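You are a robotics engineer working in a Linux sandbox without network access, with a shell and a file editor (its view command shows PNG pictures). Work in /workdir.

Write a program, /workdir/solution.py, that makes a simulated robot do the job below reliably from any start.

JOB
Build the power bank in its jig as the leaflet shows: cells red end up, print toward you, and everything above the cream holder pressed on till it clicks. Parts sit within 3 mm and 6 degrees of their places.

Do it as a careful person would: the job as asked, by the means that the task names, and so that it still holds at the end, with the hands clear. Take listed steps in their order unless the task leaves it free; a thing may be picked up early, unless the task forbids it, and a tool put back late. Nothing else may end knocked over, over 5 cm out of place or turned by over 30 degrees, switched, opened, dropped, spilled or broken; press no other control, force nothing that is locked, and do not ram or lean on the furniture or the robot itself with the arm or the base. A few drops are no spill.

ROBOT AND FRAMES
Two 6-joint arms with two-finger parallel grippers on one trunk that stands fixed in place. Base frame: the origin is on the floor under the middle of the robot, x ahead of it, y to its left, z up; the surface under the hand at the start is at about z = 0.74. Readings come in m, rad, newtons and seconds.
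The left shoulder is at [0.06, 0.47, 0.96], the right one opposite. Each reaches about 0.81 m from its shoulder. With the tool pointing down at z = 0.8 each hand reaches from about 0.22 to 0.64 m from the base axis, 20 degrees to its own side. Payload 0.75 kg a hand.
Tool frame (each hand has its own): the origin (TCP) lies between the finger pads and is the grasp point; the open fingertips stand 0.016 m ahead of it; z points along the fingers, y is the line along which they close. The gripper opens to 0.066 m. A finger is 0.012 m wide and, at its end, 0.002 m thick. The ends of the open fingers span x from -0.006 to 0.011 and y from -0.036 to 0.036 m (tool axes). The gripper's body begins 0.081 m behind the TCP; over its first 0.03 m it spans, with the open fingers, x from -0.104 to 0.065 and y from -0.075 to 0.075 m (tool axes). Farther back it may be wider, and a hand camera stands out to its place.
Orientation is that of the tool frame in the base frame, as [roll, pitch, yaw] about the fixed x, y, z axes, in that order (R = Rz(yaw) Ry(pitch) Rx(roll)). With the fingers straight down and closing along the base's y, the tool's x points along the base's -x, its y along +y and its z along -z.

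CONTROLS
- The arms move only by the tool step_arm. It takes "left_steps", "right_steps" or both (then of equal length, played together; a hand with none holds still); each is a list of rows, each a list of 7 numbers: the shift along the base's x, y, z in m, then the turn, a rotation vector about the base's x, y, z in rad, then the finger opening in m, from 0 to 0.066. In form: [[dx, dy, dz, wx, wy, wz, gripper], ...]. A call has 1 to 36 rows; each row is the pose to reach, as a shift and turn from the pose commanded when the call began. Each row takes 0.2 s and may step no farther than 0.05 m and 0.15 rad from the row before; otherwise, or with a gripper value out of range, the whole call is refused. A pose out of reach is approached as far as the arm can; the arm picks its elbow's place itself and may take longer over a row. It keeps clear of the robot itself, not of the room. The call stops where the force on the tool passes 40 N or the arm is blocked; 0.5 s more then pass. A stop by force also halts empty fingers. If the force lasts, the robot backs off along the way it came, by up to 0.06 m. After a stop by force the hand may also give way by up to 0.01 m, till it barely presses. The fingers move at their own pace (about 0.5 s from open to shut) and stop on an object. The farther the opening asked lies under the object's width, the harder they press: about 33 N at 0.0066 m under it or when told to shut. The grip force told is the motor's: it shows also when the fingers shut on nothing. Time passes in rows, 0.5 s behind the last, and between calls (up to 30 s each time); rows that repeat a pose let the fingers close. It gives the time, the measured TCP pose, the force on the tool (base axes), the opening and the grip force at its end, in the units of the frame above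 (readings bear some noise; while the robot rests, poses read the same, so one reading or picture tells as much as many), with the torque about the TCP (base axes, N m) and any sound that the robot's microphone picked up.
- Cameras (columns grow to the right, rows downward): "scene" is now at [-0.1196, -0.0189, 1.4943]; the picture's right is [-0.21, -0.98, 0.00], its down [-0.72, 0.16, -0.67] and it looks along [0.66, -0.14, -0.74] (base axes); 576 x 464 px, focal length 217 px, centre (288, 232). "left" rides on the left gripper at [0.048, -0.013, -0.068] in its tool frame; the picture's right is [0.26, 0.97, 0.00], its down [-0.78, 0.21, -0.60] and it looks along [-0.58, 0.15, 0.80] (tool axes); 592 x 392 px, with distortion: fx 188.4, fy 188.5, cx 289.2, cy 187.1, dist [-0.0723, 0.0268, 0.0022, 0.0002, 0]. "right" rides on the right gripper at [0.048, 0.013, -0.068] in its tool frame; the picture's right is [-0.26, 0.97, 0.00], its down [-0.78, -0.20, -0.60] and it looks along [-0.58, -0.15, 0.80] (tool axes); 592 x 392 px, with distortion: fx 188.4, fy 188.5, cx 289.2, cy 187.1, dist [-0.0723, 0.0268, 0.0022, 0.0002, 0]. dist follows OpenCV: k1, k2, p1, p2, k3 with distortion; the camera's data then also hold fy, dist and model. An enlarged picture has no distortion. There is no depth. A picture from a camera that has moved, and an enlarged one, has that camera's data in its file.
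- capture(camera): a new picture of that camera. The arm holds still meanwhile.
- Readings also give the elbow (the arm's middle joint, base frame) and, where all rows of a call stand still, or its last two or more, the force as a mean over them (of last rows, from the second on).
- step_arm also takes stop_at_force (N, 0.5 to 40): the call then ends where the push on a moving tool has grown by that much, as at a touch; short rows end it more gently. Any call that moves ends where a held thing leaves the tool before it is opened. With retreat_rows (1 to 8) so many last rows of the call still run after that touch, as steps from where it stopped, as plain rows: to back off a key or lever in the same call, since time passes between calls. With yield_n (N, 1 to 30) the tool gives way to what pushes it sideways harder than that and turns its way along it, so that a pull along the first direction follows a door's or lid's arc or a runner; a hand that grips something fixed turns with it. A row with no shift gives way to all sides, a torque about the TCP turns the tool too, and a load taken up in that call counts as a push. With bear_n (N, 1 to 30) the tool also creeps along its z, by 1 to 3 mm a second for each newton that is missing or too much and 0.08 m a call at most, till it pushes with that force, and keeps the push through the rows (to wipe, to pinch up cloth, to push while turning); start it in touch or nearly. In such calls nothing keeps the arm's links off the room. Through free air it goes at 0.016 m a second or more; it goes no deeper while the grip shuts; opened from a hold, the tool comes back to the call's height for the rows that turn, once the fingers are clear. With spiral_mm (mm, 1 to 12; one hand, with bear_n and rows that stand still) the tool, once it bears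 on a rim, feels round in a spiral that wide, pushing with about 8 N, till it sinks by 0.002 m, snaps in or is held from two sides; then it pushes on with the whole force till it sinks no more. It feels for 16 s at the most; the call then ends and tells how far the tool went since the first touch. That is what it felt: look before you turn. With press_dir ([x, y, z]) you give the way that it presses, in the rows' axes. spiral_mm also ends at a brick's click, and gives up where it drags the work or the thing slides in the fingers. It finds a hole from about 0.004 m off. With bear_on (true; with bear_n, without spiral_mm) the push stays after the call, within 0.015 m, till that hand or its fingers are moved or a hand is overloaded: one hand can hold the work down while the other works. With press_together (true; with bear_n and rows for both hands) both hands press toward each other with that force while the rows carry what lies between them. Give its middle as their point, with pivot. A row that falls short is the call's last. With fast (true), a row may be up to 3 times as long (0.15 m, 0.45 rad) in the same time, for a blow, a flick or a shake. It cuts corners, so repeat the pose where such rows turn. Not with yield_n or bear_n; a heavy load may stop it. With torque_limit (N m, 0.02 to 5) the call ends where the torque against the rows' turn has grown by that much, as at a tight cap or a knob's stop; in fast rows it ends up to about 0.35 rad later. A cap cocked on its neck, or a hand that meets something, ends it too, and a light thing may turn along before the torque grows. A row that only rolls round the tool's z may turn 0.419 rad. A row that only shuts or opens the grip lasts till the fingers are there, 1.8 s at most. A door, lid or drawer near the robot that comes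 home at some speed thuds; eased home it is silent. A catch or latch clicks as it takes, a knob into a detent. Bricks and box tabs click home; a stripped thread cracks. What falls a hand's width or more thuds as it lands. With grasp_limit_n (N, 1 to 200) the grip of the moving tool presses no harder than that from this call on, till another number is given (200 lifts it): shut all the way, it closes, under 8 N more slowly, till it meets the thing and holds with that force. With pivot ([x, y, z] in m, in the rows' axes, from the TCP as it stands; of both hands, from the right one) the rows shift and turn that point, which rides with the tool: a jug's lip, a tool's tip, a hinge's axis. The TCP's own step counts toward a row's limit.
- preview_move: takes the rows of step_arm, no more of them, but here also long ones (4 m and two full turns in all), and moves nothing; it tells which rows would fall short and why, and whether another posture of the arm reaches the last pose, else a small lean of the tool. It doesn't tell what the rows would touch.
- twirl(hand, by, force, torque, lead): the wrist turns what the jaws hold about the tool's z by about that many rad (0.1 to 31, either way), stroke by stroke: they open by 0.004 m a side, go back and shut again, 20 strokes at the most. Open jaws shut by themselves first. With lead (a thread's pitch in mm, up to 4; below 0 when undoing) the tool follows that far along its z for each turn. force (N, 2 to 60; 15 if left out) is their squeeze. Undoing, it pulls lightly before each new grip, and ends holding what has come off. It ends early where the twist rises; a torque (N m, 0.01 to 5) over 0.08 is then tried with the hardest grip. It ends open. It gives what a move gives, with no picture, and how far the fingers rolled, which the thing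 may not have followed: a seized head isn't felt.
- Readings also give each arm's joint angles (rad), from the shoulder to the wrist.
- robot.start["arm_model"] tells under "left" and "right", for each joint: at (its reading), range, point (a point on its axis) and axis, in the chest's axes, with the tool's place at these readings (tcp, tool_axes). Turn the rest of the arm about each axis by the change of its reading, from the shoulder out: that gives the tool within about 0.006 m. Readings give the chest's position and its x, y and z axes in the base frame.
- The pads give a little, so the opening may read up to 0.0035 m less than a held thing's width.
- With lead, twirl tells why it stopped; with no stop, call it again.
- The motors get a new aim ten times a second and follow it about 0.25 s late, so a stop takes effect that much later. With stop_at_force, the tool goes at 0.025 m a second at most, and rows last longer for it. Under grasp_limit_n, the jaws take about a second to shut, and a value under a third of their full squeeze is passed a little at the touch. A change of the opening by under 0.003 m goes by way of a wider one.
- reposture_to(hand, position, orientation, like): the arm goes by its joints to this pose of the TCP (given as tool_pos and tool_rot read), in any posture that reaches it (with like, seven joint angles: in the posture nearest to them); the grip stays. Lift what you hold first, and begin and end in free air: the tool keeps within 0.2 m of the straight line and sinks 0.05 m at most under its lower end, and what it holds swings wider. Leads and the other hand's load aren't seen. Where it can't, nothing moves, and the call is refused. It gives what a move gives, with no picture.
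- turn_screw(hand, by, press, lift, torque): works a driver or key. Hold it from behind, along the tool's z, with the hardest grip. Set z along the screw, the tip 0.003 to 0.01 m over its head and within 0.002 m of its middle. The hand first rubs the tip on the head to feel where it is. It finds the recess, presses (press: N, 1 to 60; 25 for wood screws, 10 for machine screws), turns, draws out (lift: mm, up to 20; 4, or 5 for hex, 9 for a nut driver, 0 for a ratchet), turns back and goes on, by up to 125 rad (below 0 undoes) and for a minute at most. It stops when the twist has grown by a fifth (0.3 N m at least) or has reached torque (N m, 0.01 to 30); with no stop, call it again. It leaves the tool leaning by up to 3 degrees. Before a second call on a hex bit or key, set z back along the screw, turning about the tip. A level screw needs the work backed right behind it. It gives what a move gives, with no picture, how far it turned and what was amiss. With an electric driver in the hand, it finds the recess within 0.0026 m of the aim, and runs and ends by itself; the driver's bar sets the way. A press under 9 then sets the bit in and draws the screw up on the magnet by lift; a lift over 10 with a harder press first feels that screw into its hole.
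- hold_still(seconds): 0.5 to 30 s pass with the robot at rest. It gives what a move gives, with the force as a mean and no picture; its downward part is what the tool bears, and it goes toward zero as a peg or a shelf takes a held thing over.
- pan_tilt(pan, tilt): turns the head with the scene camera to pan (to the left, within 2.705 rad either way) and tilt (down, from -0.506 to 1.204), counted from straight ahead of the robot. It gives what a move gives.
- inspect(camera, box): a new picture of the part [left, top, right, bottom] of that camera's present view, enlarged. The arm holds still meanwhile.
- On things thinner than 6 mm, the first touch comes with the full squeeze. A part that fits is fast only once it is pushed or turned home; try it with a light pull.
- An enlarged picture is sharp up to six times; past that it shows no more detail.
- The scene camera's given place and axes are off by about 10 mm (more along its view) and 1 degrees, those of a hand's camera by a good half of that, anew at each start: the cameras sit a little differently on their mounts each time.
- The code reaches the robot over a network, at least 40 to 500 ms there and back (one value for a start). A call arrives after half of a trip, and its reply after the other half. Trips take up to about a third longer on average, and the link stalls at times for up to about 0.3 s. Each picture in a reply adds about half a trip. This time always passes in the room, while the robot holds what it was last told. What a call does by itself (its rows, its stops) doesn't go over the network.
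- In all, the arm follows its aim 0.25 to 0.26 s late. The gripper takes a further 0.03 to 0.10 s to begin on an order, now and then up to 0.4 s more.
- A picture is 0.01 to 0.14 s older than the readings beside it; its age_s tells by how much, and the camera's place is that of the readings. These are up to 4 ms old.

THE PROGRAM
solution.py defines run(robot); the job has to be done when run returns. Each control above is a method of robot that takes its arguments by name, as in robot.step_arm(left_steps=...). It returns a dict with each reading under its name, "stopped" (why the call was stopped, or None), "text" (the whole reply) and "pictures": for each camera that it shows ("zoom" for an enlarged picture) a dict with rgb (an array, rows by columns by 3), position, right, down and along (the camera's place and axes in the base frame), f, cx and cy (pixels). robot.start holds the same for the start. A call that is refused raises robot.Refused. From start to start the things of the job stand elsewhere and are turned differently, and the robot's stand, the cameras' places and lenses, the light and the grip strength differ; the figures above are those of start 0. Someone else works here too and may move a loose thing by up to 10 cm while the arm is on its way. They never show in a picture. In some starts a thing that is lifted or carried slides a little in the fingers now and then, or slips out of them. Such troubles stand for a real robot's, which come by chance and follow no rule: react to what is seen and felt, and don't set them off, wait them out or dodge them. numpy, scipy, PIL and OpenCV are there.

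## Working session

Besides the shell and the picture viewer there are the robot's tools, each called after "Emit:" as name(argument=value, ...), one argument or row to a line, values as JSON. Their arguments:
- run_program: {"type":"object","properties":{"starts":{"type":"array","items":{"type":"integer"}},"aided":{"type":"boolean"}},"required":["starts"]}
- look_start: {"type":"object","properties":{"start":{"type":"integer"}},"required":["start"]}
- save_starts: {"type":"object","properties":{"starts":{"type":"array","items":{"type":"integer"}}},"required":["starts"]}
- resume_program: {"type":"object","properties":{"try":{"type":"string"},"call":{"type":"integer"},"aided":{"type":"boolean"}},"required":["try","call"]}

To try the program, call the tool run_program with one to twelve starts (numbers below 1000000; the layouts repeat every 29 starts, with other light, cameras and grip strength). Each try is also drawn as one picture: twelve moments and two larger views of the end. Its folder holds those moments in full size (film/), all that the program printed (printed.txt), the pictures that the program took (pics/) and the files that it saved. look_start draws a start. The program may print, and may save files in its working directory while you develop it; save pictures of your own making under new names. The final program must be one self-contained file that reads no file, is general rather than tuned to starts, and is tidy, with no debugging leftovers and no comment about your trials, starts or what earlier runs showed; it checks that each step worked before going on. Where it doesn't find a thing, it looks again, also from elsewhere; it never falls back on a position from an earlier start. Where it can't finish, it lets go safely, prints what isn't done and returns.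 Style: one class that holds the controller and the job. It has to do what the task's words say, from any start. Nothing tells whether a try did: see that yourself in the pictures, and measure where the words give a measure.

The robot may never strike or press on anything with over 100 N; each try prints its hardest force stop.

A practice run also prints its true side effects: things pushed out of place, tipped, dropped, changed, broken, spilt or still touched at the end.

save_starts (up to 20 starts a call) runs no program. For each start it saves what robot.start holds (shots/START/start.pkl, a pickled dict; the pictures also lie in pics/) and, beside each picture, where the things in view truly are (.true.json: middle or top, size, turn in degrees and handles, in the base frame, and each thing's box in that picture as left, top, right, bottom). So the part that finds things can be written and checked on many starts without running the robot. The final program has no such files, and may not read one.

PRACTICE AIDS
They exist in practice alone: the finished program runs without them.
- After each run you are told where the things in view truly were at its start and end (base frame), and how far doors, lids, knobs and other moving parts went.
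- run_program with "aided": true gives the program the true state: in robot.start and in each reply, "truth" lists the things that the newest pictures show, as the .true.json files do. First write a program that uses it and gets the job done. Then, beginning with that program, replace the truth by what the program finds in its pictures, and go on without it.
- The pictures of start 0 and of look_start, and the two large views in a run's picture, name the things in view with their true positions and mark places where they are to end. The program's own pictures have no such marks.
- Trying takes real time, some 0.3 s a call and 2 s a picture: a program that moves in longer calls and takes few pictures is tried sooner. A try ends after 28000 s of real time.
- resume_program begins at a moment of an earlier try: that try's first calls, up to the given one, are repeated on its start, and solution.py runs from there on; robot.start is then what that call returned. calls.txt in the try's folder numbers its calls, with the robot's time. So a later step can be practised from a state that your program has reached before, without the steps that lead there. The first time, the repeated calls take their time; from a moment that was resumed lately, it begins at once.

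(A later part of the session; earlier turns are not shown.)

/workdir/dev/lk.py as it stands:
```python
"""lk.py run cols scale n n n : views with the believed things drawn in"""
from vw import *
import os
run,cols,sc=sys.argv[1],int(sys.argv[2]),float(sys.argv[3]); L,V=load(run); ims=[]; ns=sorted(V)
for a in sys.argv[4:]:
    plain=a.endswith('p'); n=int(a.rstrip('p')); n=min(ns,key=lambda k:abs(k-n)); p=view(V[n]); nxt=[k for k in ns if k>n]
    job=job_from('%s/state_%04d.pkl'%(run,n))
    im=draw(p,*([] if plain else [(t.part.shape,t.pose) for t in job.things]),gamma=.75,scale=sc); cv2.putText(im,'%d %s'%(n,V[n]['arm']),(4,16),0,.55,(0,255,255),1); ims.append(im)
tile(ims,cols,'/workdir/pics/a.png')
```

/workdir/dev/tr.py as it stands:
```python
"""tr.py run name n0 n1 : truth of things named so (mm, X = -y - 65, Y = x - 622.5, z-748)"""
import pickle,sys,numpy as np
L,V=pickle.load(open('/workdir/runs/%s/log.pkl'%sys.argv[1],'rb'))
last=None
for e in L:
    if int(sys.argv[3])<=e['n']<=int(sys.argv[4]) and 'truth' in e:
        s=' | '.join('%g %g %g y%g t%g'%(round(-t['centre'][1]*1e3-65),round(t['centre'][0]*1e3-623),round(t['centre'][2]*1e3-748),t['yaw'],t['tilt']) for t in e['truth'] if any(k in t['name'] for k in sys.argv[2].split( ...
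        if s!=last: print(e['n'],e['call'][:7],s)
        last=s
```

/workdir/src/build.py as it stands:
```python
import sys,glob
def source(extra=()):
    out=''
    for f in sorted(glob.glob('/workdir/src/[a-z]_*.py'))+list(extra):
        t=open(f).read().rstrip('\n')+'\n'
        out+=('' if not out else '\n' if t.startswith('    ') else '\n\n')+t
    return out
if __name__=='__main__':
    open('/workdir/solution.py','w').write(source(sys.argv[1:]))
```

```bash
cd /workdir; ls runs/034_start2 | grep -v -E '^(v0|state_)' ; awk '/== holder/,0' runs/034_start2/log.txt | head -150
```

```text
calls.txt
film
film.png
log.pkl
log.txt
pics
printed.txt
solution.py
== holder [ 0.  0. 56.] call 407 real 1049
   examined holder 1.78 [ 1.5 -5.4  4.7 -3.3 -4.8  0. ] tilt 0
  chart [1.4 6.5]
  pick 6.9 left [ 0.  -0.  12.5] 0.013900000000000001
   417 far 0.91/347 [-0.6 -1.   1.9] [-3. -2. -0.] sd [0.1 0.1 0.3] [6. 4. 2.]
   419 near 0.93/335 [-0.  -0.1  0.1] [-1.  0. -0.] sd [0.1 0.1 0.2] [4. 3. 2.]
   421 at  [-1.  -0.5 -0.8] [-0.  1.  1.] 
   opening 12.8 for 13.9
   424 in hand 0.92/274 [-0.2 -0.2 -0.1] [-8. -1. -1.] sd [0.1 0.1 0.2] [5. 3. 2.]
  move left rest 6.5
   428 down  [ 0.6  0.1 -0. ] [-2. -4.  4.] 
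  pick 3.4 right [-0.    -0.707 12.793] 0.039799999999999995
   434 far 0.94/365 [ 1.4 -0.  -0.1] [-1.  8.  2.] sd [0.1 0.1 0.3] [3. 4. 2.]
   436 near 0.93/354 [ 0.1 -0.2 -0. ] [-0. -0. -1.] sd [0.1 0.1 0.2] [3. 4. 2.]
   437 at  [ 0.9 -0.1  0.7] [-1. -1. -6.] 
   opening 39.0 for 39.8
   440 in hand 0.90/304 [ 0.8 -0.4  0.9] [ 1. -2.  0.] sd [0.1 0.1 0.3] [3. 5. 2.]
  move right seat 1.4
   lowest 0.0 [2.3 2.3 2.9 3.5 4.1 4.7 4.7 4.7 5.1]
REFUSED reposture_to it found no way there; nothing moved
REFUSED reposture_to it found no way there; nothing moved
   445 stack right 0.00/0 [0. 0. 0.] [0. 0. 0.] sd [1.2 1.2 1.2] [5. 5. 5.]
   445   thing 0.92/304 [0.2 0.1 0.1] [ 1. -2. -2.] sd [0.7 0.7 0.7] [6. 6. 5.]
   peck 447 [0. 0.] 0.6 [-1.6  0.1 17.2] [ 2.4  1.7 11.2] [ 8. 10.  5.] [-11.1, -10.9, 4.8]
   449 stack right 0.00/0 [0. 0. 0.] [0. 0. 0.] sd [1.2 1.2 1.2] [5. 5. 5.]
   449   thing 0.92/304 [0.2 0.1 0.2] [ 1.  1. -1.] sd [0.7 0.7 0.7] [6. 6. 5.]
   peck 454 [ 0.  -0.2] 2.5 [-3.7 -0.1 16.7] [0.9 1.3 7.9] [4. 5. 1.] [-13.8, -12.2, 2.8]
   sunk [2.8 0.6 9.2] [17.  8. -1.] [-13.8, -11.0, 9.1]
   peck 458 [ 0.  -0.2] 0.7 [-1.8 -0.  17. ] [ 2.3 -0.2 12.1] [12.  6.  5.] [-10.1, -10.5, 4.8]
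   465 stack right 0.70/54 [-0.3 -0.3  0. ] [3. 1. 2.] sd [0.3 0.1 1. ] [3. 4. 3.]
   465   thing 0.92/304 [0.3 0.3 0.1] [ 1.  0. -1.] sd [0.3 0.2 0.6] [5. 5. 3.]
   466 stack left 0.63/196 [-1.   0.5 -1.3] [ 3. -1.  0.] sd [0.6 0.2 0.5] [3. 4. 2.]
   466   thing 0.84/244 [0.2 0.1 1.1] [-5.  2.  1.] sd [0.2 0.2 0.3] [3. 3. 2.]
   peck 468 [ 0.  -0.5] 0.7 [-1.4 -0.8 17.5] [ 3.   0.3 13.5] [14.  9.  4.] [-9.4, -10.7, 6.1]
   peck 471 [ 0. -1.] 0.6 [-1.4 -1.1 17.5] [ 2.6 -0.1 13.6] [13.  7.  5.] [-9.4, -10.3, 5.8]
   peck 475 [0.  0.2] 0.9 [-2.2 -0.2 17.8] [ 3.1 -0.1 12.9] [ 9.  6. -2.] [-11.2, -11.1, 5.0]
   477 stack right 0.65/40 [ 0.5 -0.1  0.3] [-3.  0. -3.] sd [0.3 0.1 1.1] [3. 5. 2.]
   477   thing 0.92/308 [ 0.   0.  -0.2] [ 4. -1. -3.] sd [0.4 0.2 0.7] [5. 5. 3.]
   478 stack left 0.56/109 [-0.8 -0.7  0.9] [ 3. -1. -3.] sd [0.6 0.2 0.6] [3. 3. 2.]
   478   thing 0.89/246 [0.3 0.1 0.5] [-7.  2.  2.] sd [0.3 0.2 0.3] [4. 3. 2.]
   peck 480 [ 0.2 -1.5] 0.7 [-1.3 -1.6 17.4] [ 2.3  0.2 12.6] [9. 8. 3.] [-6.5, -6.6, 3.9]
   peck 484 [0.  0.5] 0.9 [-2.3  0.2 18.1] [ 3.2  0.5 13.1] [13.  5. -0.] [-10.9, -10.5, 4.1]
   peck 488 [-0.5  1.5] 0.9 [-2.   1.  18.7] [ 1.7  1.3 12.8] [10.  8.  2.] [-8.9, -10.0, 5.9]
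   490 stack right 0.99/11 [0.  2.4 0. ] [ 1.  0. -1.] sd [1.2 0.2 1.2] [5. 5. 4.]
   490   thing 0.93/307 [-0.1  0.1 -0.2] [10.  1. -2.] sd [0.7 0.3 0.7] [6. 5. 4.]
   491 stack left 0.66/109 [ 0.9 -0.1 -0.3] [-0.  0.  4.] sd [0.4 0.2 0.5] [3. 5. 2.]
   491   thing 0.63/270 [-1.5  1.3  1.2] [-14.   3.  -1.] sd [0.4 0.2 0.4] [4. 4. 3.]
   peck 496 [ 0.5 -1.5] 0.5 [-1.6 -1.8 18.5] [ 3.  -0.9 14.7] [15. 10.  6.] [-10.3, -9.0, 6.2]
   peck 500 [-0.5  1.8] 1.0 [-2.6  1.3 17.5] [ 2.7  2.6 13.4] [14.  8.  3.] [-10.1, -9.9, 5.3]
   peck 505 [ 0.5 -2. ] 0.3 [-1.3 -2.  17.9] [ 5.1 -1.2 15.3] [18. 11.  2.] [-5.6, -4.1, 5.8]
Snag: the holder does not enter its seat.
REFUSED reposture_to it found no way there; nothing moved
   517 down  [-2.2  0.7  1.9] [-5.  8. -6.] 
   examined holder 1.58 [ 0.8  3.4  0.4 -1.5  3.7 -3. ] tilt 0
  chart [1.4 6.9]
  pick 3.5 right [ 0.    -0.707 12.793] 0.039799999999999995
   529 far 0.93/365 [ 0.2  0.2 -0.5] [0. 4. 0.] sd [0.1 0.1 0.3] [3. 4. 2.]
   531 near 0.92/352 [-0.3  0.1  0.1] [ 1.  1. -1.] sd [0.1 0.1 0.2] [3. 4. 2.]
   533 at  [-0.9  0.9  0.1] [-1.  4. -4.] 
   opening 38.7 for 39.8
   536 in hand 0.92/299 [ 0.  -0.2 -0.1] [-1.  0.  4.] sd [0.1 0.1 0.2] [3. 5. 2.]
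  move right seat 1.4
   lowest 0.0 [2.6 2.8 2.8 2.8 3.4 4.  4.6 5.2 5.3]
REFUSED reposture_to it found no way there; nothing moved
REFUSED reposture_to it found no way there; nothing moved
   541 stack right 0.00/0 [0. 0. 0.] [0. 0. 0.] sd [1.2 1.2 1.2] [5. 5. 5.]
   541   thing 0.93/299 [ 0.1  0.1 -0.1] [ 1. -1. -1.] sd [0.7 0.7 0.7] [6. 5. 5.]
   peck 543 [0. 0.] 1.0 [-2.2 -0.4 17.1] [0.3 0.8 4.7] [0. 4. 3.] [-12.0, -10.5, 1.3]
   sunk [ 1.1  1.1 -0.2] [ 3.  1. -0.] [-10.6, -10.0, 3.8]
   547 stack right 0.69/379 [-0.3 -0.2 -0.2] [ 4.  1. -1.] sd [0.2 0.2 0.4] [3. 4. 2.]
   547   thing 0.93/282 [-0.5  0.4 -0.3] [-2. -1.  1.] sd [0.1 0.2 0.4] [5. 5. 3.]
   seated 0.93 [-0.5  0.4 -0.3 -2.3 -1.4  0.8]
== rail [ 0. 22. 57.] call 547 real 1323
   examined rail 1.47 [ 0.2 -0.4  0.5 -3.1  3.6  1.9] tilt 91
  chart [10.2 13.2]
  pick 16.1 left [-41.   -2.   16.7] 0.0088
   557 far 0.73/126 [ 0.9 -0.5  0.2] [-1.  0.  7.] sd [0.5 0.2 0.8] [17.  9.  2.]
   559 near 0.76/122 [-0.  -0.1 -0. ] [-10.   4.  -4.] sd [0.4 0.1 0.5] [10.  6.  2.]
   560 at  [-0.   0.7  0.4] [ 2. -2. -4.] 
   opening 7.3 for 8.8
   563 in hand 0.83/72 [ 0.4  0.5 -1.9] [-47.   9.   2.] sd [0.5 0.1 0.5] [13.  8.  2.]
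  move left pass 14.0
   567 in hand 0.87/72 [-1.1 -0.6  0.5] [ 1. -5.  1.] sd [0.5 0.2 0.4] [ 8. 11.  6.]
   570 far 0.90/79 [0.4 0.2 0.7] [  4. -10.  -3.] sd [0.8 0.3 0.7] [15. 20.  4.]
   572 near 0.95/65 [-0.4 -0.2 -0.3] [-2.  1.  2.] sd [0.6 0.3 0.5] [14. 19.  4.]
   575 at  [ 0.1  0.4 -0.8] [ 3.  0. -3.] 
   opening 11.3 for 12.0
   579 in hand 0.88/66 [-0.5  2.  -0.6] [-33.  -7.  18.] sd [0.6 0.4 0.6] [20. 24.  5.]
  move right seat 10.9
   lowest 0.0 [1.7 1.8 1.9 1.9 2.2 2.6 2.6 2.6 2.6]
   584 stack right 0.70/531 [-0.4  1.7  0.3] [0. 1. 1.] sd [0.3 0.3 0.4] [4. 3. 2.]
   584   thing 0.93/64 [ 0.2  0.1 -0.1] [ 3.  0. -6.] sd [0.3 0.3 0.5] [14.  6.  3.]
   peck 587 [0. 0.] 0.7 [-2.3  0.2 11. ] [ 1.1 -0.8  1.6] [ 4.  4. -2.] [-12.8, -5.4, 2.8]
   sunk [ 1.8 -0.7  1.5] [ 5.  8. -5.] [13.6, 5.2, 4.3]
   591 stack right 0.73/540 [ 0.2 -0.7 -0.4] [1. 2. 1.] sd [0.3 0.3 0.4] [4. 3. 2.]
   591   thing 0.85/82 [ 0.  -0.1  0.5] [-5.  1. -2.] sd [0.4 0.4 0.8] [21.  7.  3.]
   seated 0.85 [ 0.  -0.1  1.3 -5.4  1.4 -2.2]
   press tilt 41 roll 0 touch [-1.4  1.7  0.1]
  SOUND 600 heard snap
    F 3 [-1.5  2.4 -0.4] [8.5, 6.8, 8.0]
   603 stack right 0.81/256 [-0.7  0.2  0.8] [-1. -1. -1.] sd [0.1 0.3 0.2] [3. 2. 2.]
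   603   thing 0.87/114 [-0.1  0.1  0.2] [-10.  -3. -20.] sd [0.2 0.4 0.4] [12.  4.  5.]
   seated 0.87 [ -0.1   0.1   0.2 -10.4  -3.  -20.2]
== rail [  0. -22.  57.] call 603 real 1450
   examined rail 1.35 [ -1.    0.8  -0.2  14.8 -18.3 -27.5] tilt 88
  chart [3.7 6.7]
  pick 17.3 left [39.586 -1.414 16.7  ] 0.0088
   613 far 0.86/94 [-0.7  0.   1.4] [-12.  -4.   4.] sd [0.9 0.6 0.4] [8. 6. 2.]
   615 near 0.90/69 [ 0.6 -0.  -0.8] [-4. -1.  1.] sd [0.6 0.4 0.2] [6. 4. 2.]
   617 at  [-0.8  0.3  0.2] [ 4.  3. -1.] 
   opening 7.5 for 8.8
   620 in hand 0.78/39 [-0.3  0.4  0.3] [  4.  18. -20.] sd [0.7 1.  0.9] [13. 18. 17.]
  move left pass 7.4
   623 in hand 0.86/34 [-1.4  1.  -0.8] [-17. -17.  -5.] sd [0.9 0.3 0.3] [19.  6.  6.]
   626 far 0.86/78 [ 1.6  0.1 -0.6] [ 1. -3. -9.] sd [0.7 0.7 0.6] [26. 10.  7.]
   628 near 0.85/75 [-0.2  0.3  0. ] [-2. -0. -0.] sd [0.5 0.5 0.5] [24.  9.  6.]
   630 at  [-0.2 -0.1  0.6] [-0.  4. -5.] 
   opening 10.9 for 12.0
   634 in hand 0.94/67 [ 0.1  1.5 -0.5] [-13.  -4.  22.] sd [0.5 0.5 0.6] [29. 11.  8.]
  move right seat 2.9
   lowest 0.0 [1.3 1.6 2.  2.2 2.2 2.2 2.3 2.6 3. ]
   639 stack right 0.70/378 [-0.2  1.2 -0.3] [-0.  2. -3.] sd [0.3 0.3 0.3] [4. 3. 2.]
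   639   thing 0.97/67 [ 0.5  0.4 -0.2] [ 2.  1. -8.] sd [0.3 0.3 0.5] [14.  6.  3.]
  SOUND 641 heard snap
   peck 641 [0. 0.] 0.8 [-2.2  0.3 11.4] [0.3 0.3 1.1] [-2.  4.  2.] [-6.7, -5.9, 7.7]
   644 stack right 0.63/441 [-0.7 -0.2  0.6] [ 2.  2. -2.] sd [0.3 0.3 0.4] [5. 4. 2.]
   644   thing 0.93/81 [ 0.2  0.  -0. ] [-9. -1. -2.] sd [0.4 0.4 0.8] [21.  7.  3.]
   seated 0.93 [ 0.2  0.  -0.  -8.8 -0.6 -1.7]
cell:52 cell:28 cell:52 cell:34 cell:51 cell:48 cell:48 cell:48 holder:140 rail:56 rail:41 []
calls 646 pics 179 real 1540 s cpu 150
```

View /workdir/start0/pics/000_scene.png

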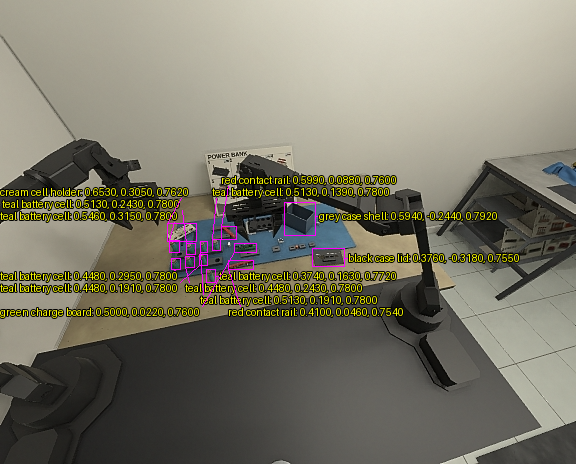

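```bash
cd /workdir/dev; ./py lk.py 034_start2 2 1.4 445p 465p 466p 478p 491p 547p; ./py tr.py 034_start2 holder,base 440 547 | head -60
```

```text
440 inspect -84 -351 39 y-165 t0
441 repostu -123 -206 72 y167 t11
442 repostu -103 -85 107 y137 t15
443 repostu 0 1 112 y90 t0
444 step_ar 0 1 91 y90 t0
446 step_ar 1 0 82 y90 t0
447 step_ar -2 2 77 y90 t1
448 step_ar -1 2 85 y90 t0
449 inspect -2 2 86 y90 t0
450 step_ar 2 -1 82 y90 t0
451 step_ar 1 0 84 y90 t0
452 step_ar 2 -2 79 y90 t1
453 step_ar 3 -2 82 y90 t0
454 step_ar -1 1 74 y90 t0
455 step_ar -2 3 75 y90 t1
456 step_ar -1 2 88 y90 t0
457 step_ar 2 0 82 y90 t0
458 step_ar -1 3 78 y90 t1
459 step_ar -1 3 90 y90 t0
460 repostu -1 4 91 y90 t0
461 repostu -1 4 92 y90 t0
462 repostu -1 4 93 y90 t0
463 repostu -1 5 93 y90 t0
464 step_ar -1 5 94 y90 t1
467 step_ar 2 0 82 y90 t0
468 step_ar -2 3 78 y90 t1
469 step_ar -2 3 87 y90 t0
470 step_ar 1 0 82 y90 t0
471 step_ar -2 3 78 y90 t1
472 step_ar -2 3 89 y90 t0
473 step_ar 2 -1 82 y90 t0
474 step_ar 1 -1 82 y90 t0
475 step_ar -2 3 77 y90 t1
476 step_ar -1 3 83 y90 t0
478 inspect -1 3 84 y90 t0
479 step_ar 2 0 82 y90 t0
480 step_ar -2 2 77 y90 t1
481 step_ar -1 3 88 y90 t0
482 step_ar 1 0 83 y90 t0
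483 step_ar 1 -1 83 y90 t0
484 step_ar -2 3 78 y90 t1
485 step_ar -4 3 86 y90 t1
486 step_ar 0 -1 82 y90 t0
487 step_ar 0 -2 83 y90 t1
488 step_ar -2 1 77 y90 t1
489 step_ar -3 1 91 y90 t1
492 step_ar 2 1 87 y90 t1
493 step_ar 4 0 79 y90 t1
494 step_ar 4 0 80 y90 t1
495 step_ar 4 1 82 y90 t1
496 step_ar 1 4 79 y90 t2
497 step_ar 1 4 84 y90 t1
498 step_ar 2 -1 81 y90 t0
500 step_ar -2 2 77 y90 t2
501 step_ar -3 2 87 y90 t1
502 step_ar 3 1 82 y90 t1
504 step_ar 4 1 81 y90 t1
505 step_ar 0 6 79 y90 t2
506 step_ar 0 7 84 y90 t1
507 step_ar 0 7 85 y90 t1
```

View /workdir/pics/a.png

```text
The path /workdir/pics/a.png does not exist. Please provide a valid path.
```

```bash
cd /workdir/dev; cat py tile.py; ls /workdir /workdir/pics | head -40; cat sol.py
```

```text
#!/bin/bash
cd /workdir/dev; rm -f ../pics/a.png; OMP_NUM_THREADS=1 PYTHONPATH=.:$PYTHONPATH python3 "$@"
import cv2,numpy as np,sys,glob
def tile(I,cols,out,g=1.0):
    h=max(i.shape[0] for i in I); w=max(i.shape[1] for i in I)
    I=[cv2.copyMakeBorder(i,0,h-i.shape[0],0,w-i.shape[1],0) for i in I]
    while len(I)%cols: I.append(np.zeros_like(I[0]))
    M=np.vstack([np.hstack(I[k:k+cols]) for k in range(0,len(I),cols)])
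    cv2.imwrite(out,(255*(M/255.)**g).astype(np.uint8))
if __name__=='__main__':
    run,cols,g,rot=sys.argv[1],int(sys.argv[2]),float(sys.argv[3]),int(sys.argv[4]); I=[]
    for n in sys.argv[5:]:
        f=glob.glob('/workdir/runs/%s/pics/%03d_*.png'%(run,int(n)))[0]; i=cv2.imread(f)
        if rot: i=i[::-1,::-1].copy()
        cv2.putText(i,n,(4,16),0,.55,(0,255,255),1); I.append(i)
    tile(I,cols,'/workdir/pics/a.png',g)
/workdir:
dev
mos.py
pics
runs
shots
solution.py
src
start0
t1.py

/workdir/pics:
b.png
m1.png
m2.png
m3.png
m4.png
m5.png
m6.png
m7.png
m8.png
m9.png
s0.png
s1.png
s2.png
s3.png
s4.png
s5.png
s6.png
s7.png
s8.png
s9.png
import sys; sys.path.insert(0,'/workdir/src')
import build
open('/workdir/dev/_sol.py','w').write(build.source())
from _sol import *
import _sol
```

```bash
cd /workdir/dev; sed -i 's/rm -f ..\/pics\/a.png; //' py; ./py lk.py 034_start2 2 1.4 445p 465p 466p 478p 491p 547p
```

```text
(no output)
```

View /workdir/pics/a.png

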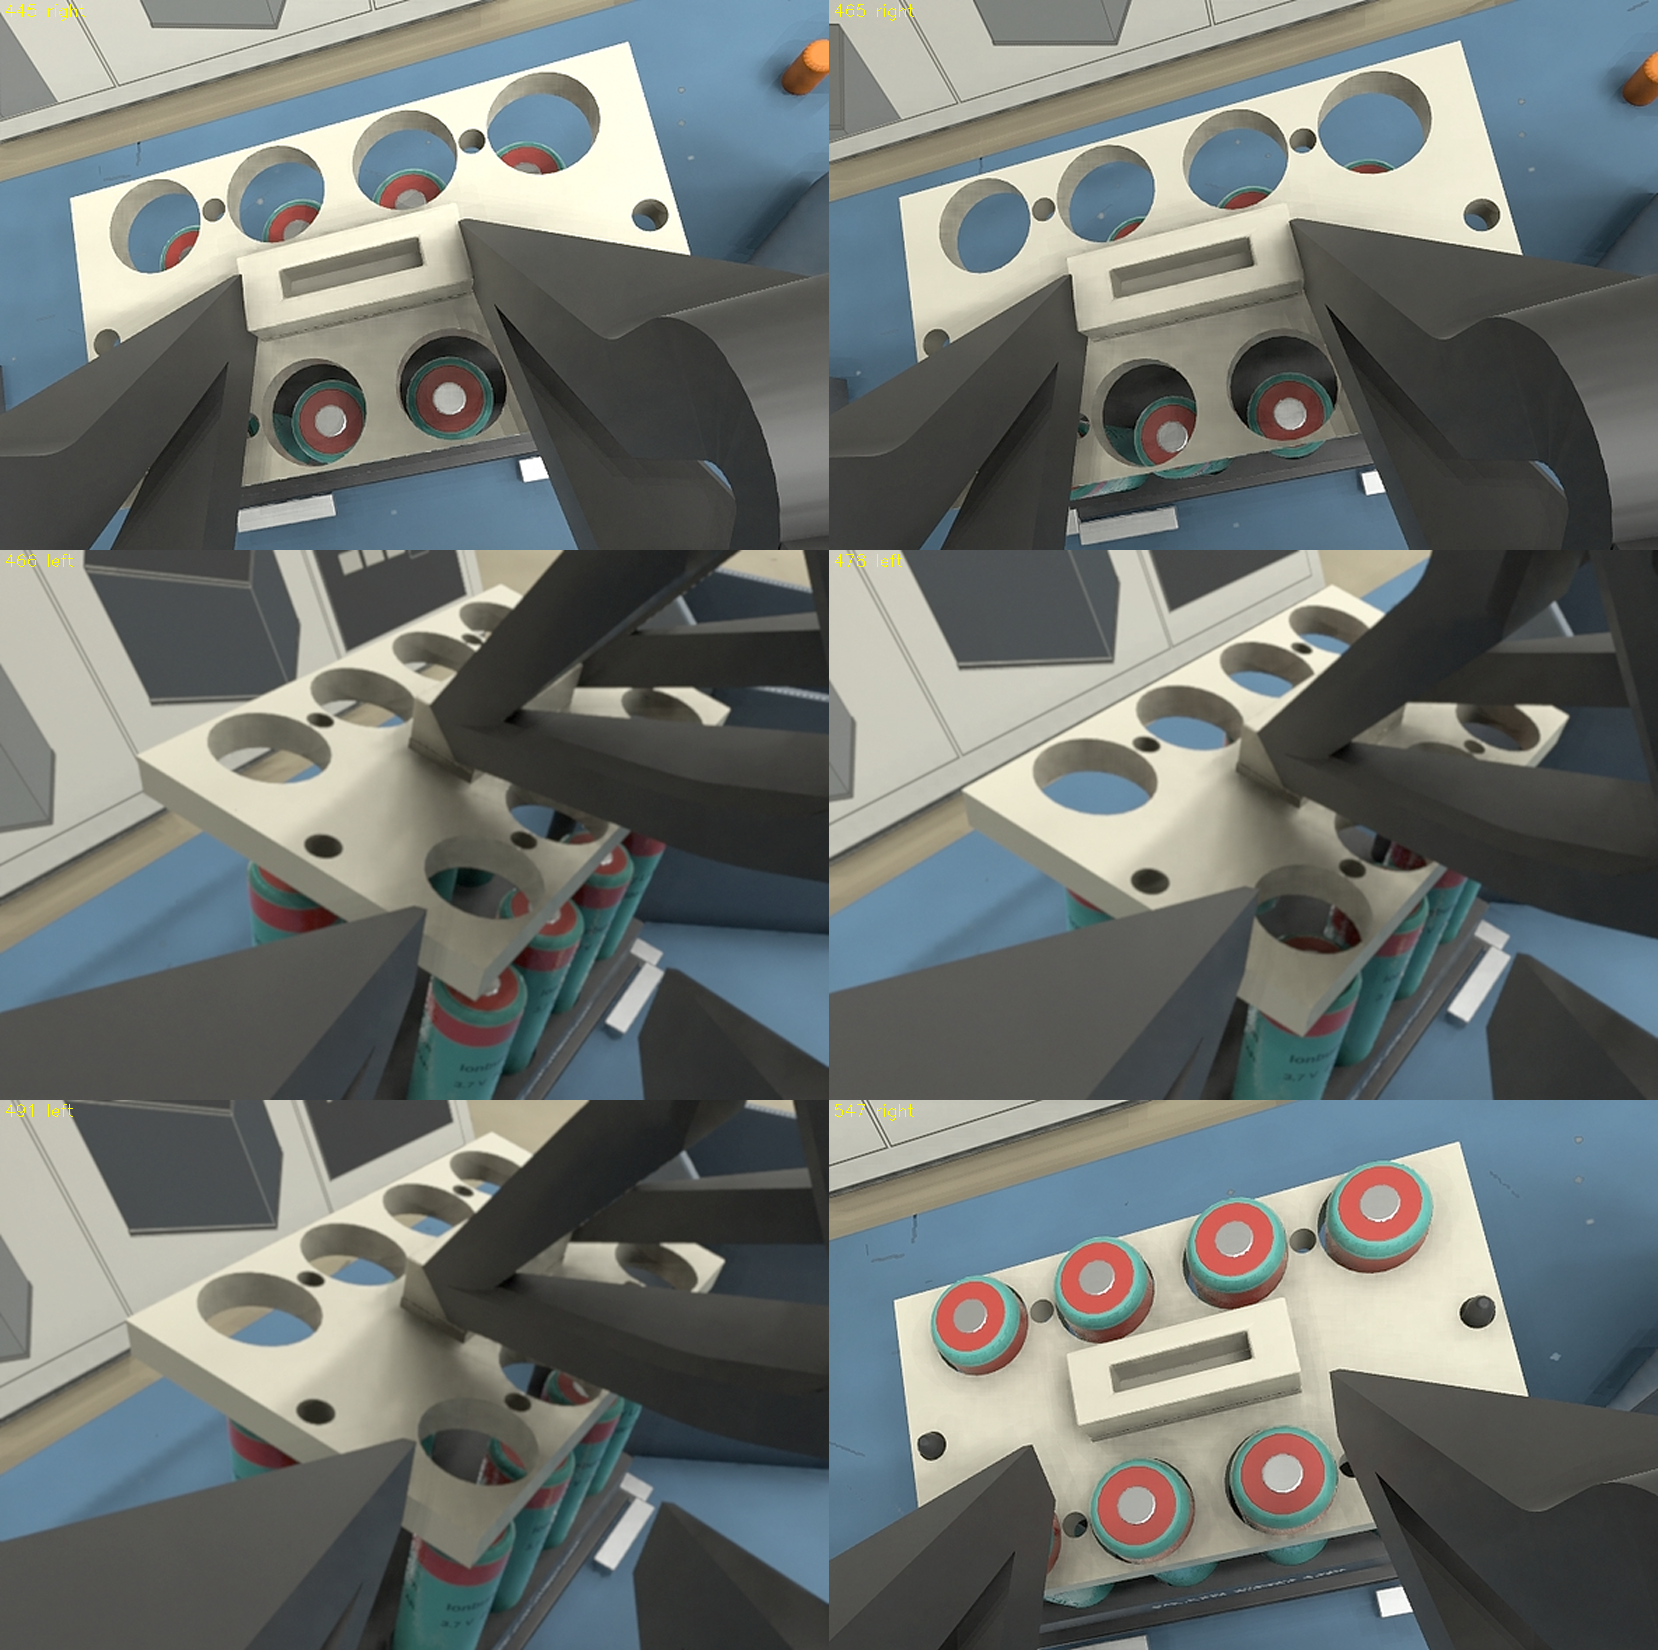

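```bash
cd /workdir/runs; for s in 0 1 4 5 7; do echo "#### $s"; awk '/== holder/,/== rail/' 034_start$s/log.txt | grep -E 'peck|sunk|stack|Snag|seated|lowest' | cut -c1-140 | head -32; done
```

```text
#### 0
   lowest 0.0 [2.3 2.3 2.6 3.2 3.9 4.5 4.8 4.8 4.9]
   494 stack right 0.00/0 [0. 0. 0.] [0. 0. 0.] sd [1.2 1.2 1.2] [5. 5. 5.]
   peck 499 [0. 0.] 2.2 [-0.6 -0.6 21.7] [-0.5 -0.5  6.5] [ 0. -0.  5.] [-4.1, -4.6, 3.1]
   sunk [-0.7 -0.8 -0.5] [-2. -2.  1.] [-7.1, -8.6, 3.2]
   503 stack right 0.69/361 [0.7 0.  0. ] [0. 0. 0.] sd [0.3 0.2 0.4] [3. 4. 2.]
   seated 0.91 [-0.   0.3 -0.4  2.3  0.3  1.2]
#### 1
   lowest 0.0 [2.5 2.5 2.8 3.4 4.  4.7 5.3 5.4 5.4]
   442 stack right 0.00/0 [0. 0. 0.] [0. 0. 0.] sd [1.2 1.2 1.2] [5. 5. 5.]
   peck 445 [0. 0.] 0.6 [-1.9 -0.3 18.8] [-0.5 -0.5  4.2] [-0. -2.  2.] [-10.3, -9.3, 3.3]
   sunk [1.  0.1 2. ] [ 5.  1. -0.] [-2.2, -1.5, 3.4]
   449 stack right 0.63/367 [-0.1  0.2 -0.2] [-0.  1.  1.] sd [0.3 0.2 0.4] [3. 4. 2.]
   seated 0.91 [-0.4  0.4 -0.2  0.1  2.2  4. ]
#### 4
   lowest 0.0 [2.3 2.3 2.9 3.5 4.1 4.7 4.7 4.9 5.3]
   492 stack right 0.00/0 [0. 0. 0.] [0. 0. 0.] sd [1.2 1.2 1.2] [5. 5. 5.]
   peck 495 [0. 0.] 0.7 [-1.5  0.4 18.1] [ 1.7  0.3 11.6] [9. 6. 1.] [-9.4, -7.9, 5.1]
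   497 stack right 0.00/0 [0. 0. 0.] [0. 0. 0.] sd [1.2 1.2 1.2] [5. 5. 5.]
   peck 499 [ 0.  -0.2] 0.8 [-1.3 -0.5 17.2] [1.4 1.3 8.2] [3. 7. 3.] [-11.7, -10.1, 4.3]
   sunk [2.5 1.  8.4] [14.  5.  1.] [-7.4, -4.2, 7.5]
   peck 505 [ 0.2 -0.5] 0.6 [-1.7 -0.6 18.3] [0.4 0.1 7.5] [2. 3. 1.] [-12.2, -11.5, 2.3]
   sunk [2.5 1.  8.2] [13.  9. -0.] [-10.1, -7.7, 7.6]
   513 stack right 0.00/0 [0. 0. 0.] [0. 0. 0.] sd [1.2 1.2 1.2] [5. 5. 5.]
   514 stack left 0.70/170 [-1.3  1.3 -0.3] [4. 1. 3.] sd [0.4 0.2 0.4] [3. 3. 2.]
   peck 519 [ 0.2 -0.8] 1.1 [-1.3 -0.1 16.4] [ 2.6 -0.5 12.9] [14.  7.  4.] [-10.7, -9.1, 5.1]
   peck 525 [ 0.2 -1. ] 1.5 [-0.9 -0.2 19.3] [0.3 0.3 8. ] [1. 4. 1.] [-8.2, -7.5, 1.5]
   sunk [1.8 0.4 8. ] [10.  9. -3.] [-6.9, -6.3, 5.8]
   peck 532 [ 0.2 -1. ] 2.4 [-2.1  0.7 16.1] [ 2.5  0.9 12.8] [11.  4.  6.] [-8.8, -7.8, 4.7]
   534 stack right 0.95/17 [ 0.3 -0.6  0. ] [4. 0. 1.] sd [1.1 0.1 1.2] [4. 5. 2.]
   535 stack left 0.70/166 [-0.1 -0.3  0.3] [ 3.  0. -1.] sd [0.4 0.2 0.4] [3. 3. 2.]
   peck 540 [ 0.2 -1. ] 0.7 [-1.6 -0.8 18. ] [ 1.8  0.1 12.4] [9. 8. 2.] [-10.0, -8.9, 4.0]
   peck 546 [ 0.2 -1.2] 0.8 [-1.6 -1.2 20.1] [ 2.  -1.  13.2] [12.  9.  1.] [-7.9, -8.6, 4.7]
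   peck 552 [-0.2  1.5] 1.4 [-1.2  1.9 17.8] [ 2.2  2.1 12.8] [12.  8. -1.] [-6.3, -7.1, 4.9]
   554 stack right 0.00/0 [0. 0. 0.] [0. 0. 0.] sd [1.2 1.2 1.2] [5. 5. 5.]
   555 stack left 0.77/112 [ 0.  -0.2 -0. ] [ 1. -3. -2.] sd [0.3 0.2 0.4] [3. 4. 2.]
   peck 558 [ 0.  -1.5] 0.9 [-2.3 -1.4 16.3] [ 3.5 -0.9 12.5] [13. 10.  1.] [-1.3, -0.9, 3.7]
   peck 561 [-0.2  1.2] 0.8 [-2.1  1.7 17.2] [ 2.6  1.6 13.6] [12.  4.  1.] [-8.3, -8.5, 6.8]
   peck 567 [ 0.2 -2. ] 0.9 [-2.2 -2.1 18.1] [ 2.2 -0.2 13.5] [12.  8.  2.] [-9.7, -8.9, 5.2]
Snag: the holder does not enter its seat.
   lowest 0.0 [2.  2.7 3.  3.  3.  3.4 4.1 4.7 5.3]
   604 stack right 0.00/0 [0. 0. 0.] [0. 0. 0.] sd [1.2 1.2 1.2] [5. 5. 5.]
   peck 609 [0. 0.] 1.2 [-1.3  0.3 20. ] [ 2.7  1.6 11.3] [9. 7. 3.] [-7.2, -6.2, 4.0]
   611 stack right 0.00/0 [0. 0. 0.] [0. 0. 0.] sd [1.2 1.2 1.2] [5. 5. 5.]
   peck 616 [ 0.  -0.2] 1.0 [-2.1  0.4 17.6] [ 1.7  0.  11.4] [14.  2.  5.] [-9.3, -8.8, 5.0]
   peck 622 [ 0.  -0.5] 2.2 [-3.3 -0.4 15.3] [0.2 0.2 8. ] [6. 5. 2.] [-10.3, -10.1, 2.2]
   sunk [-0.4  1.1 -0.4] [-4.  6. -6.] [-8.6, -8.0, 2.6]
#### 5
Snag: the holder slipped out of the fingers.
   lowest 0.0 [2.6 2.6 3.2 3.8 4.5 5.1 5.7 5.7 5.7]
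   470 stack right 0.00/0 [0. 0. 0.] [0. 0. 0.] sd [1.2 1.2 1.2] [5. 5. 5.]
   peck 475 [0. 0.] 3.8 [-4.4 -0.7 13.6] [ 1.4 -0.4  9. ] [7. 4. 1.] [-10.9, -7.8, 4.3]
   sunk [ 0.5 -0.5 -0.2] [1. 2. 1.] [-5.8, -4.9, 2.5]
   479 stack right 0.68/353 [ 0.4 -0.1 -0.5] [-1.  1.  1.] sd [0.2 0.3 0.3] [4. 4. 2.]
   seated 0.92 [-0.1  0.2 -0.3  2.4 -1.1  2.6]
#### 7
   lowest 0.0 [2.5 2.5 2.5 2.9 3.5 4.2 4.8 5.1 5.1]
   497 stack right 0.00/0 [0. 0. 0.] [0. 0. 0.] sd [1.2 1.2 1.2] [5. 5. 5.]
   peck 499 [0. 0.] 0.9 [-2.2 -0.5 17.6] [ 2.6  0.3 11.4] [10.  7.  1.] [-10.1, -9.7, 3.6]
   501 stack right 0.75/46 [-1.1 -0.4  0.6] [ 2.  1. -2.] sd [0.3 0.1 1.1] [3. 5. 2.]
   peck 506 [-0.2  0.2] 1.9 [-2.9  0.4 14.7] [ 1.9  1.1 11.4] [10.  9.  3.] [-9.6, -9.0, 4.1]
   peck 510 [ 0.  -0.5] 0.7 [-1.9 -0.7 18.4] [0.2 0.1 8.1] [2. 0. 3.] [-11.2, -10.2, 2.2]
   sunk [ 2.9 -0.2  9.2] [13. 10. -1.] [-3.0, 0.2, 5.7]
   518 stack right 0.99/14 [0.  1.8 0. ] [ 1.  0. -0.] sd [1.2 0.2 1.2] [5. 5. 3.]
   519 stack left 0.64/237 [-1.1  1.4 -1.2] [-1.  0. -0.] sd [0.4 0.2 0.4] [3. 4. 2.]
   peck 522 [ 0.  -0.8] 1.0 [-1.2 -0.2 18.5] [ 0.8 -0.3 11.2] [6. 3. 3.] [-6.8, -5.4, 4.1]
   peck 525 [ 0. -1.] 0.8 [-2.3 -0.9 16.8] [ 3.1 -0.  14.1] [15.  8.  6.] [-10.1, -9.9, 5.2]
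   peck 531 [ 0.  -1.2] 1.9 [-3.1 -1.5 15.8] [ 3.9 -0.7 14.2] [13.  5.  5.] [-9.9, -9.4, 5.4]
   533 stack right 0.57/72 [-0.2 -2.1  0.3] [-1.  1.  9.] sd [0.3 0.1 0.9] [3. 5. 2.]
   534 stack left 0.66/266 [-0.1 -0.5  0.2] [ 4. -0. -1.] sd [0.4 0.2 0.3] [3. 3. 2.]
   peck 539 [-0.2  1.2] 1.4 [-2.6  2.1 17.9] [ 2.4  0.8 12.7] [13.  1. -1.] [-9.1, -10.2, 4.4]
   peck 545 [-0.2  0.5] 1.0 [-2.4  0.2 20.2] [ 2.8  1.  13. ] [10. 10.  2.] [-4.2, -3.9, 3.1]
   peck 551 [ 0.  -1.5] 4.2 [-4.7 -1.1 13.3] [ 3.  -1.1 13.2] [15.  8.  4.] [-10.3, -9.8, 4.8]
   553 stack right 0.61/62 [ 0.5  0.4 -0.3] [-1.  0. -0.] sd [0.3 0.1 0.8] [3. 4. 2.]
   554 stack left 0.64/286 [-0.1 -0.2  0.4] [ 5. -0. -2.] sd [0.4 0.2 0.3] [3. 3. 2.]
   peck 559 [-0.2 -1.8] 0.9 [-1.8 -2.4 18.9] [ 2.2 -1.4 13.3] [11.  7.  3.] [-8.9, -8.3, 4.8]
   peck 565 [-0.2  0.8] 1.2 [-1.6  1.3 20.3] [ 2.7  1.  12.4] [13.  6. -2.] [-8.9, -9.2, 4.5]
   peck 568 [0.5 2.3] 1.0 [-0.6  2.2 18.1] [ 3.4  2.  12.5] [12.  5.  1.] [-4.1, -3.8, 4.2]
Snag: the holder does not enter its seat.
   lowest 0.0 [2.9 3.1 3.1 3.1 3.7 4.3 4.9 5.5 5.8]
   603 stack right 0.00/0 [0. 0. 0.] [0. 0. 0.] sd [1.2 1.2 1.2] [5. 5. 5.]
   peck 608 [0. 0.] 0.9 [-1.5  0.3 19.8] [ 2.7  0.9 11.6] [10.  9.  0.] [-9.3, -9.4, 4.4]
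   610 stack right 0.00/0 [0. 0. 0.] [0. 0. 0.] sd [1.2 1.2 1.2] [5. 5. 5.]
   peck 615 [ 0.  -0.2] 1.3 [-2.2 -1.1 17.7] [ 2.6  0.4 11.4] [10.  8.  2.] [-9.8, -10.1, 4.6]
   peck 621 [-0.2 -0.2] 1.2 [-1.4 -0.6 19. ] [ 1.9 -0.1 11.3] [11.  7. -1.] [-10.4, -10.5, 3.7]
   627 stack right 0.65/55 [-1.  -0.7  0.1] [4. 1. 7.] sd [0.4 0.2 0.9] [3. 4. 2.]
   628 stack left 0.64/327 [-1.8  0.6 -0.3] [ 4. -1. -3.] sd [0.4 0.3 0.3] [3. 3. 2.]
   peck 633 [0.2 0.5] 3.1 [-3.7  0.9 14.2] [ 3.1 -0.1 12.4] [12.  3.  3.] [-10.1, -10.5, 4.8]
```

```bash
cd /workdir/runs; for s in 0 1 4 5 7; do echo "#### $s"; awk '/== rail/,0' 034_start$s/log.txt | grep -E '==|peck|sunk|Snag|seated|lowest|SOUND|press|move|pick' | cut -c1-140 | head -50; done
```

```text
#### 0
== rail [ 0. 22. 57.] call 503 real 1110
  pick 15.0 left [ 0.  -2.  16.7] 0.0088
  move left pass 14.3
REFUSED reposture_to it found no way there; nothing moved
  move right seat 11.9
   lowest 0.0 [2.4 2.4 2.4 2.4 2.4 2.4 2.4 2.4 2.6]
   peck 550 [0. 0.] 1.7 [-1.1  0.8 13.3] [0.7 0.9 1.9] [6. 6. 0.] [-10.9, -6.8, 2.9]
   sunk [1.5 0.1 1.8] [ 8.  6. -2.] [-6.1, -4.7, 2.5]
   seated 0.81 [  0.1   0.1   1.4   7.    1.8 -20.5]
   press tilt 41 roll 0 touch [-1.1  0.4  0.4]
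  SOUND 561 heard snap
   seated 0.85 [  0.1   0.1   0.2  -6.9  -3.1 -14.9]
== rail [  0. -22.  57.] call 564 real 1220
  pick 20.5 left [-42.586  -0.     16.586] 0.012
Snag: the fingers missed the rail.
REFUSED reposture_to it found no way there; nothing moved
  pick 38.7 left [-43.004  -0.174  16.275] 0.012
Snag: the rail is not where it was.
  pick 59.3 left [-11.496   1.087  15.807] 0.0088
REFUSED reposture_to it found no way there; nothing moved
REFUSED reposture_to it found no way there; nothing moved
  pick 47.9 left [-11.748  -0.322  16.254] 0.0088
Snag: the rail lay too far off and has been drawn nearer.
  pick 10.7 left [-40.     -1.732  16.7  ] 0.0088
  move left pass 7.4
  move right seat 2.4
   lowest 0.0 [2.4 2.4 2.4 2.4 2.7 3.1 3.5 3.7 4.1]
  SOUND 685 heard snap
   peck 685 [0. 0.] 1.3 [-1.2 -0.4 11.8] [-0.1 -0.3  0.9] [-4.  7. -1.] [4.0, 0.9, 8.0]
   seated 0.92 [ 0.3 -0.   0.  -1.  -0.6  0.4]
#### 1
== rail [ 0. 22. 57.] call 449 real 1083
  pick 12.2 left [ 1.414 -0.    16.086] 0.012
  move left pass 12.1
REFUSED reposture_to it found no way there; nothing moved
  move right seat 10.3
   lowest 0.0 [0.7 1.1 1.4 1.8 2.2 2.3 2.3 2.4 2.7]
   peck 493 [0. 0.] 1.0 [-2.2 -0.1  8.4] [ 1.1 -0.4  1.2] [ 2.  7. -1.] [-13.0, -5.5, 2.9]
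   sunk [ 1.9 -0.1  0. ] [-1. 10. -0.] [12.8, 2.8, 3.5]
   seated 0.87 [  0.1  -0.1   1.2  -1.8   1.1 -18.4]
  SOUND 505 heard snap
   press tilt 41 roll 0 touch [-0.2  1.2 -0. ]
   seated 0.82 [ -0.2   0.4   0.2 -10.3  -2.9   0.4]
== rail [  0. -22.  57.] call 508 real 1202
  pick 13.3 right [40.482 -1.932 16.7  ] 0.0088
  move right pass 9.1
REFUSED reposture_to it found no way there; nothing moved
REFUSED reposture_to it found no way there; nothing moved
REFUSED reposture_to it found no way there; nothing moved
  move left pass 5.9
  move right seat 2.7
   lowest 0.0 [2.6 3.  3.  3.  3.  3.4 3.7 4.1 4.4]
   peck 570 [0. 0.] 0.9 [-2.   0.5 12.5] [ 0.9 -0.2  1. ] [ 3.  5. -2.] [-15.7, -6.2, 2.7]
   sunk [ 0.9 -0.1  0.9] [ 2.  5. -3.] [-10.3, -5.1, 2.8]
   seated 0.82 [ 0.   0.1  1.2 -1.   4.1 -1.9]
  SOUND 583 heard snap
   press tilt 33 roll 0 touch [-0.2  1.9 -0.2]
   seated 0.86 [  0.2   0.3   0.3   8.9  -2.7 -16.4]
#### 4
== rail [ 0. 22. 57.] call 626 real 1411
  pick 31.2 left [-1.434  0.084 16.629] 0.0088
  move left pass 13.4
  move right seat 8.4
   lowest 0.0 [2.2 2.3 2.6 2.6 2.6 2.6 3.  3.4 3.8]
   peck 677 [0. 0.] 2.8 [ 0.1 -0.2 15.3] [ 0.9 -0.2  1. ] [ 4.  6. -2.] [-13.1, -7.0, 4.2]
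   sunk [ 2.5 -0.1  0.6] [ 6. 10. -7.] [10.8, 3.2, 6.9]
   seated 0.31 [0.  0.  0.3 0.  0.  0. ]
   seated 0.29 [0.  0.  0.3 0.  0.  0. ]
Snag: the rail is not in its seat.
  pick 20.6 right [-40.482  -1.932  16.7  ] 0.0088
  move right pass 16.4
  move left pass 13.4
  move right seat 9.4
   lowest 0.0 [1.8 2.  2.  2.  2.1 2.4 2.5 2.5 2.5]
   peck 760 [0. 0.] 7.8 [ 2.1 -3.3 20.4] [ 12.9 -11.   15.2] [ 43.  29. -27.] [16.9, 4.6, 10.5]
Snag: the way leads out of reach.
  pick 15.1 left [41.  -2.  16.7] 0.0088
  move left pass 13.8
  move right seat 8.5
   lowest 0.0 [2.5 2.5 2.5 2.5 2.9 3.3 3.7 3.9 3.9]
   peck 819 [0. 0.] 1.0 [-1.2 -0.  11.8] [1.6 0.  0.7] [ 9. 13. -6.] [4.9, 1.3, 6.3]
   sunk [ 1.3 -0.3  1.8] [4. 5. 0.] [-15.6, -7.2, 2.2]
   seated 0.89 [-0.1  0.4  2.  12.6 -7.1  1.3]
   press tilt 33 roll 0 touch [1.3 0.6 1.1]
  SOUND 836 heard snap
   seated 0.79 [  0.2  -0.    0.1 -14.2  -1.2  17.4]
#### 5
== rail [ 0. 22. 57.] call 479 real 1105
  pick 16.6 left [ 1.414 -0.    16.086] 0.012
  move left pass 16.5
  move right seat 11.2
   lowest 0.0 [2.4 2.6 3.  3.1 3.1 3.1 3.3 3.6 3.9]
   peck 523 [0. 0.] 1.6 [-1.1 -0.3 14.5] [ 1.3 -0.8  2.3] [ 5.  6. -2.] [-0.8, -2.0, 6.0]
   sunk [ 1.4 -0.5  2.4] [ 3.  5. -1.] [-12.8, -7.4, 3.3]
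   seated 0.86 [ -0.3   0.2   1.4   8.1   8.7 -20.6]
   press tilt 49 roll 0 touch [-1.3  1.6  2.3]
  SOUND 534 heard snap
   seated 0.81 [ -0.    0.2   0.3  -5.6  -1.3 -15.6]
== rail [  0. -22.  57.] call 537 real 1210
  pick 15.0 left [-1.426  0.086 16.673] 0.0088
  move left pass 7.6
  move right seat 3.2
   lowest 0.0 [2.  2.4 2.6 2.6 2.7 2.7 3.  3.4 3.7]
  SOUND 580 heard snap
   peck 580 [0. 0.] 2.1 [-3.4 -0.4 11.4] [ 0.1 -0.8  1.1] [ 7.  4. -0.] [-2.9, -4.2, 5.2]
   seated 0.93 [  0.1   0.2   0.1 -10.2   3.  -11.4]
#### 7
== rail [ 0. 22. 57.] call 642 real 1358
  pick 15.7 left [-24.586  -0.     16.086] 0.012
  move left pass 14.0
REFUSED reposture_to it found no way there; nothing moved
  move right seat 9.2
   lowest 0.0 [1.6 1.6 1.8 1.8 1.8 2.2 2.5 2.7 2.7]
   peck 687 [0. 0.] 2.2 [-2.6  1.3  8.5] [ 1.8 -0.6  4.4] [10.  8. -4.] [-5.9, -3.3, 4.7]
   peck 692 [-0.2 -0.2] 1.0 [-2.4 -0.8 12.5] [ 1.8 -0.9  2.7] [ 1.  9. -6.] [-8.9, -4.5, 2.5]
   sunk [ 2.1 -0.8  2.8] [9. 9. 3.] [-4.0, -2.6, 4.1]
   seated 0.89 [ -0.    0.1   0.9 -16.9   1.7 -16.5]
   press tilt 41 roll 0 touch [-1.2  0.6  0.5]
  SOUND 704 heard snap
   seated 0.86 [  0.1  -0.5  -0.5   6.8  -1.2 -27.2]
== rail [  0. -22.  57.] call 707 real 1498
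  pick 8.3 left [-41.   -2.   16.7] 0.0088
  move left pass 7.4
REFUSED reposture_to it found no way there; nothing moved
REFUSED reposture_to it found no way there; nothing moved
REFUSED reposture_to it found no way there; nothing moved
  move right seat 3.2
   lowest 0.0 [1.3 1.3 1.5 1.8 2.2 2.5 2.5 2.5 2.5]
  SOUND 750 heard snap
   peck 750 [0. 0.] 0.6 [-1.5 -0.  10.3] [ 1.  -0.9  1.8] [ 4.  4. -2.] [4.0, -0.5, 7.2]
   seated 0.93 [ 0.3  0.2  0.3 -9.9  0.8 -8. ]
```

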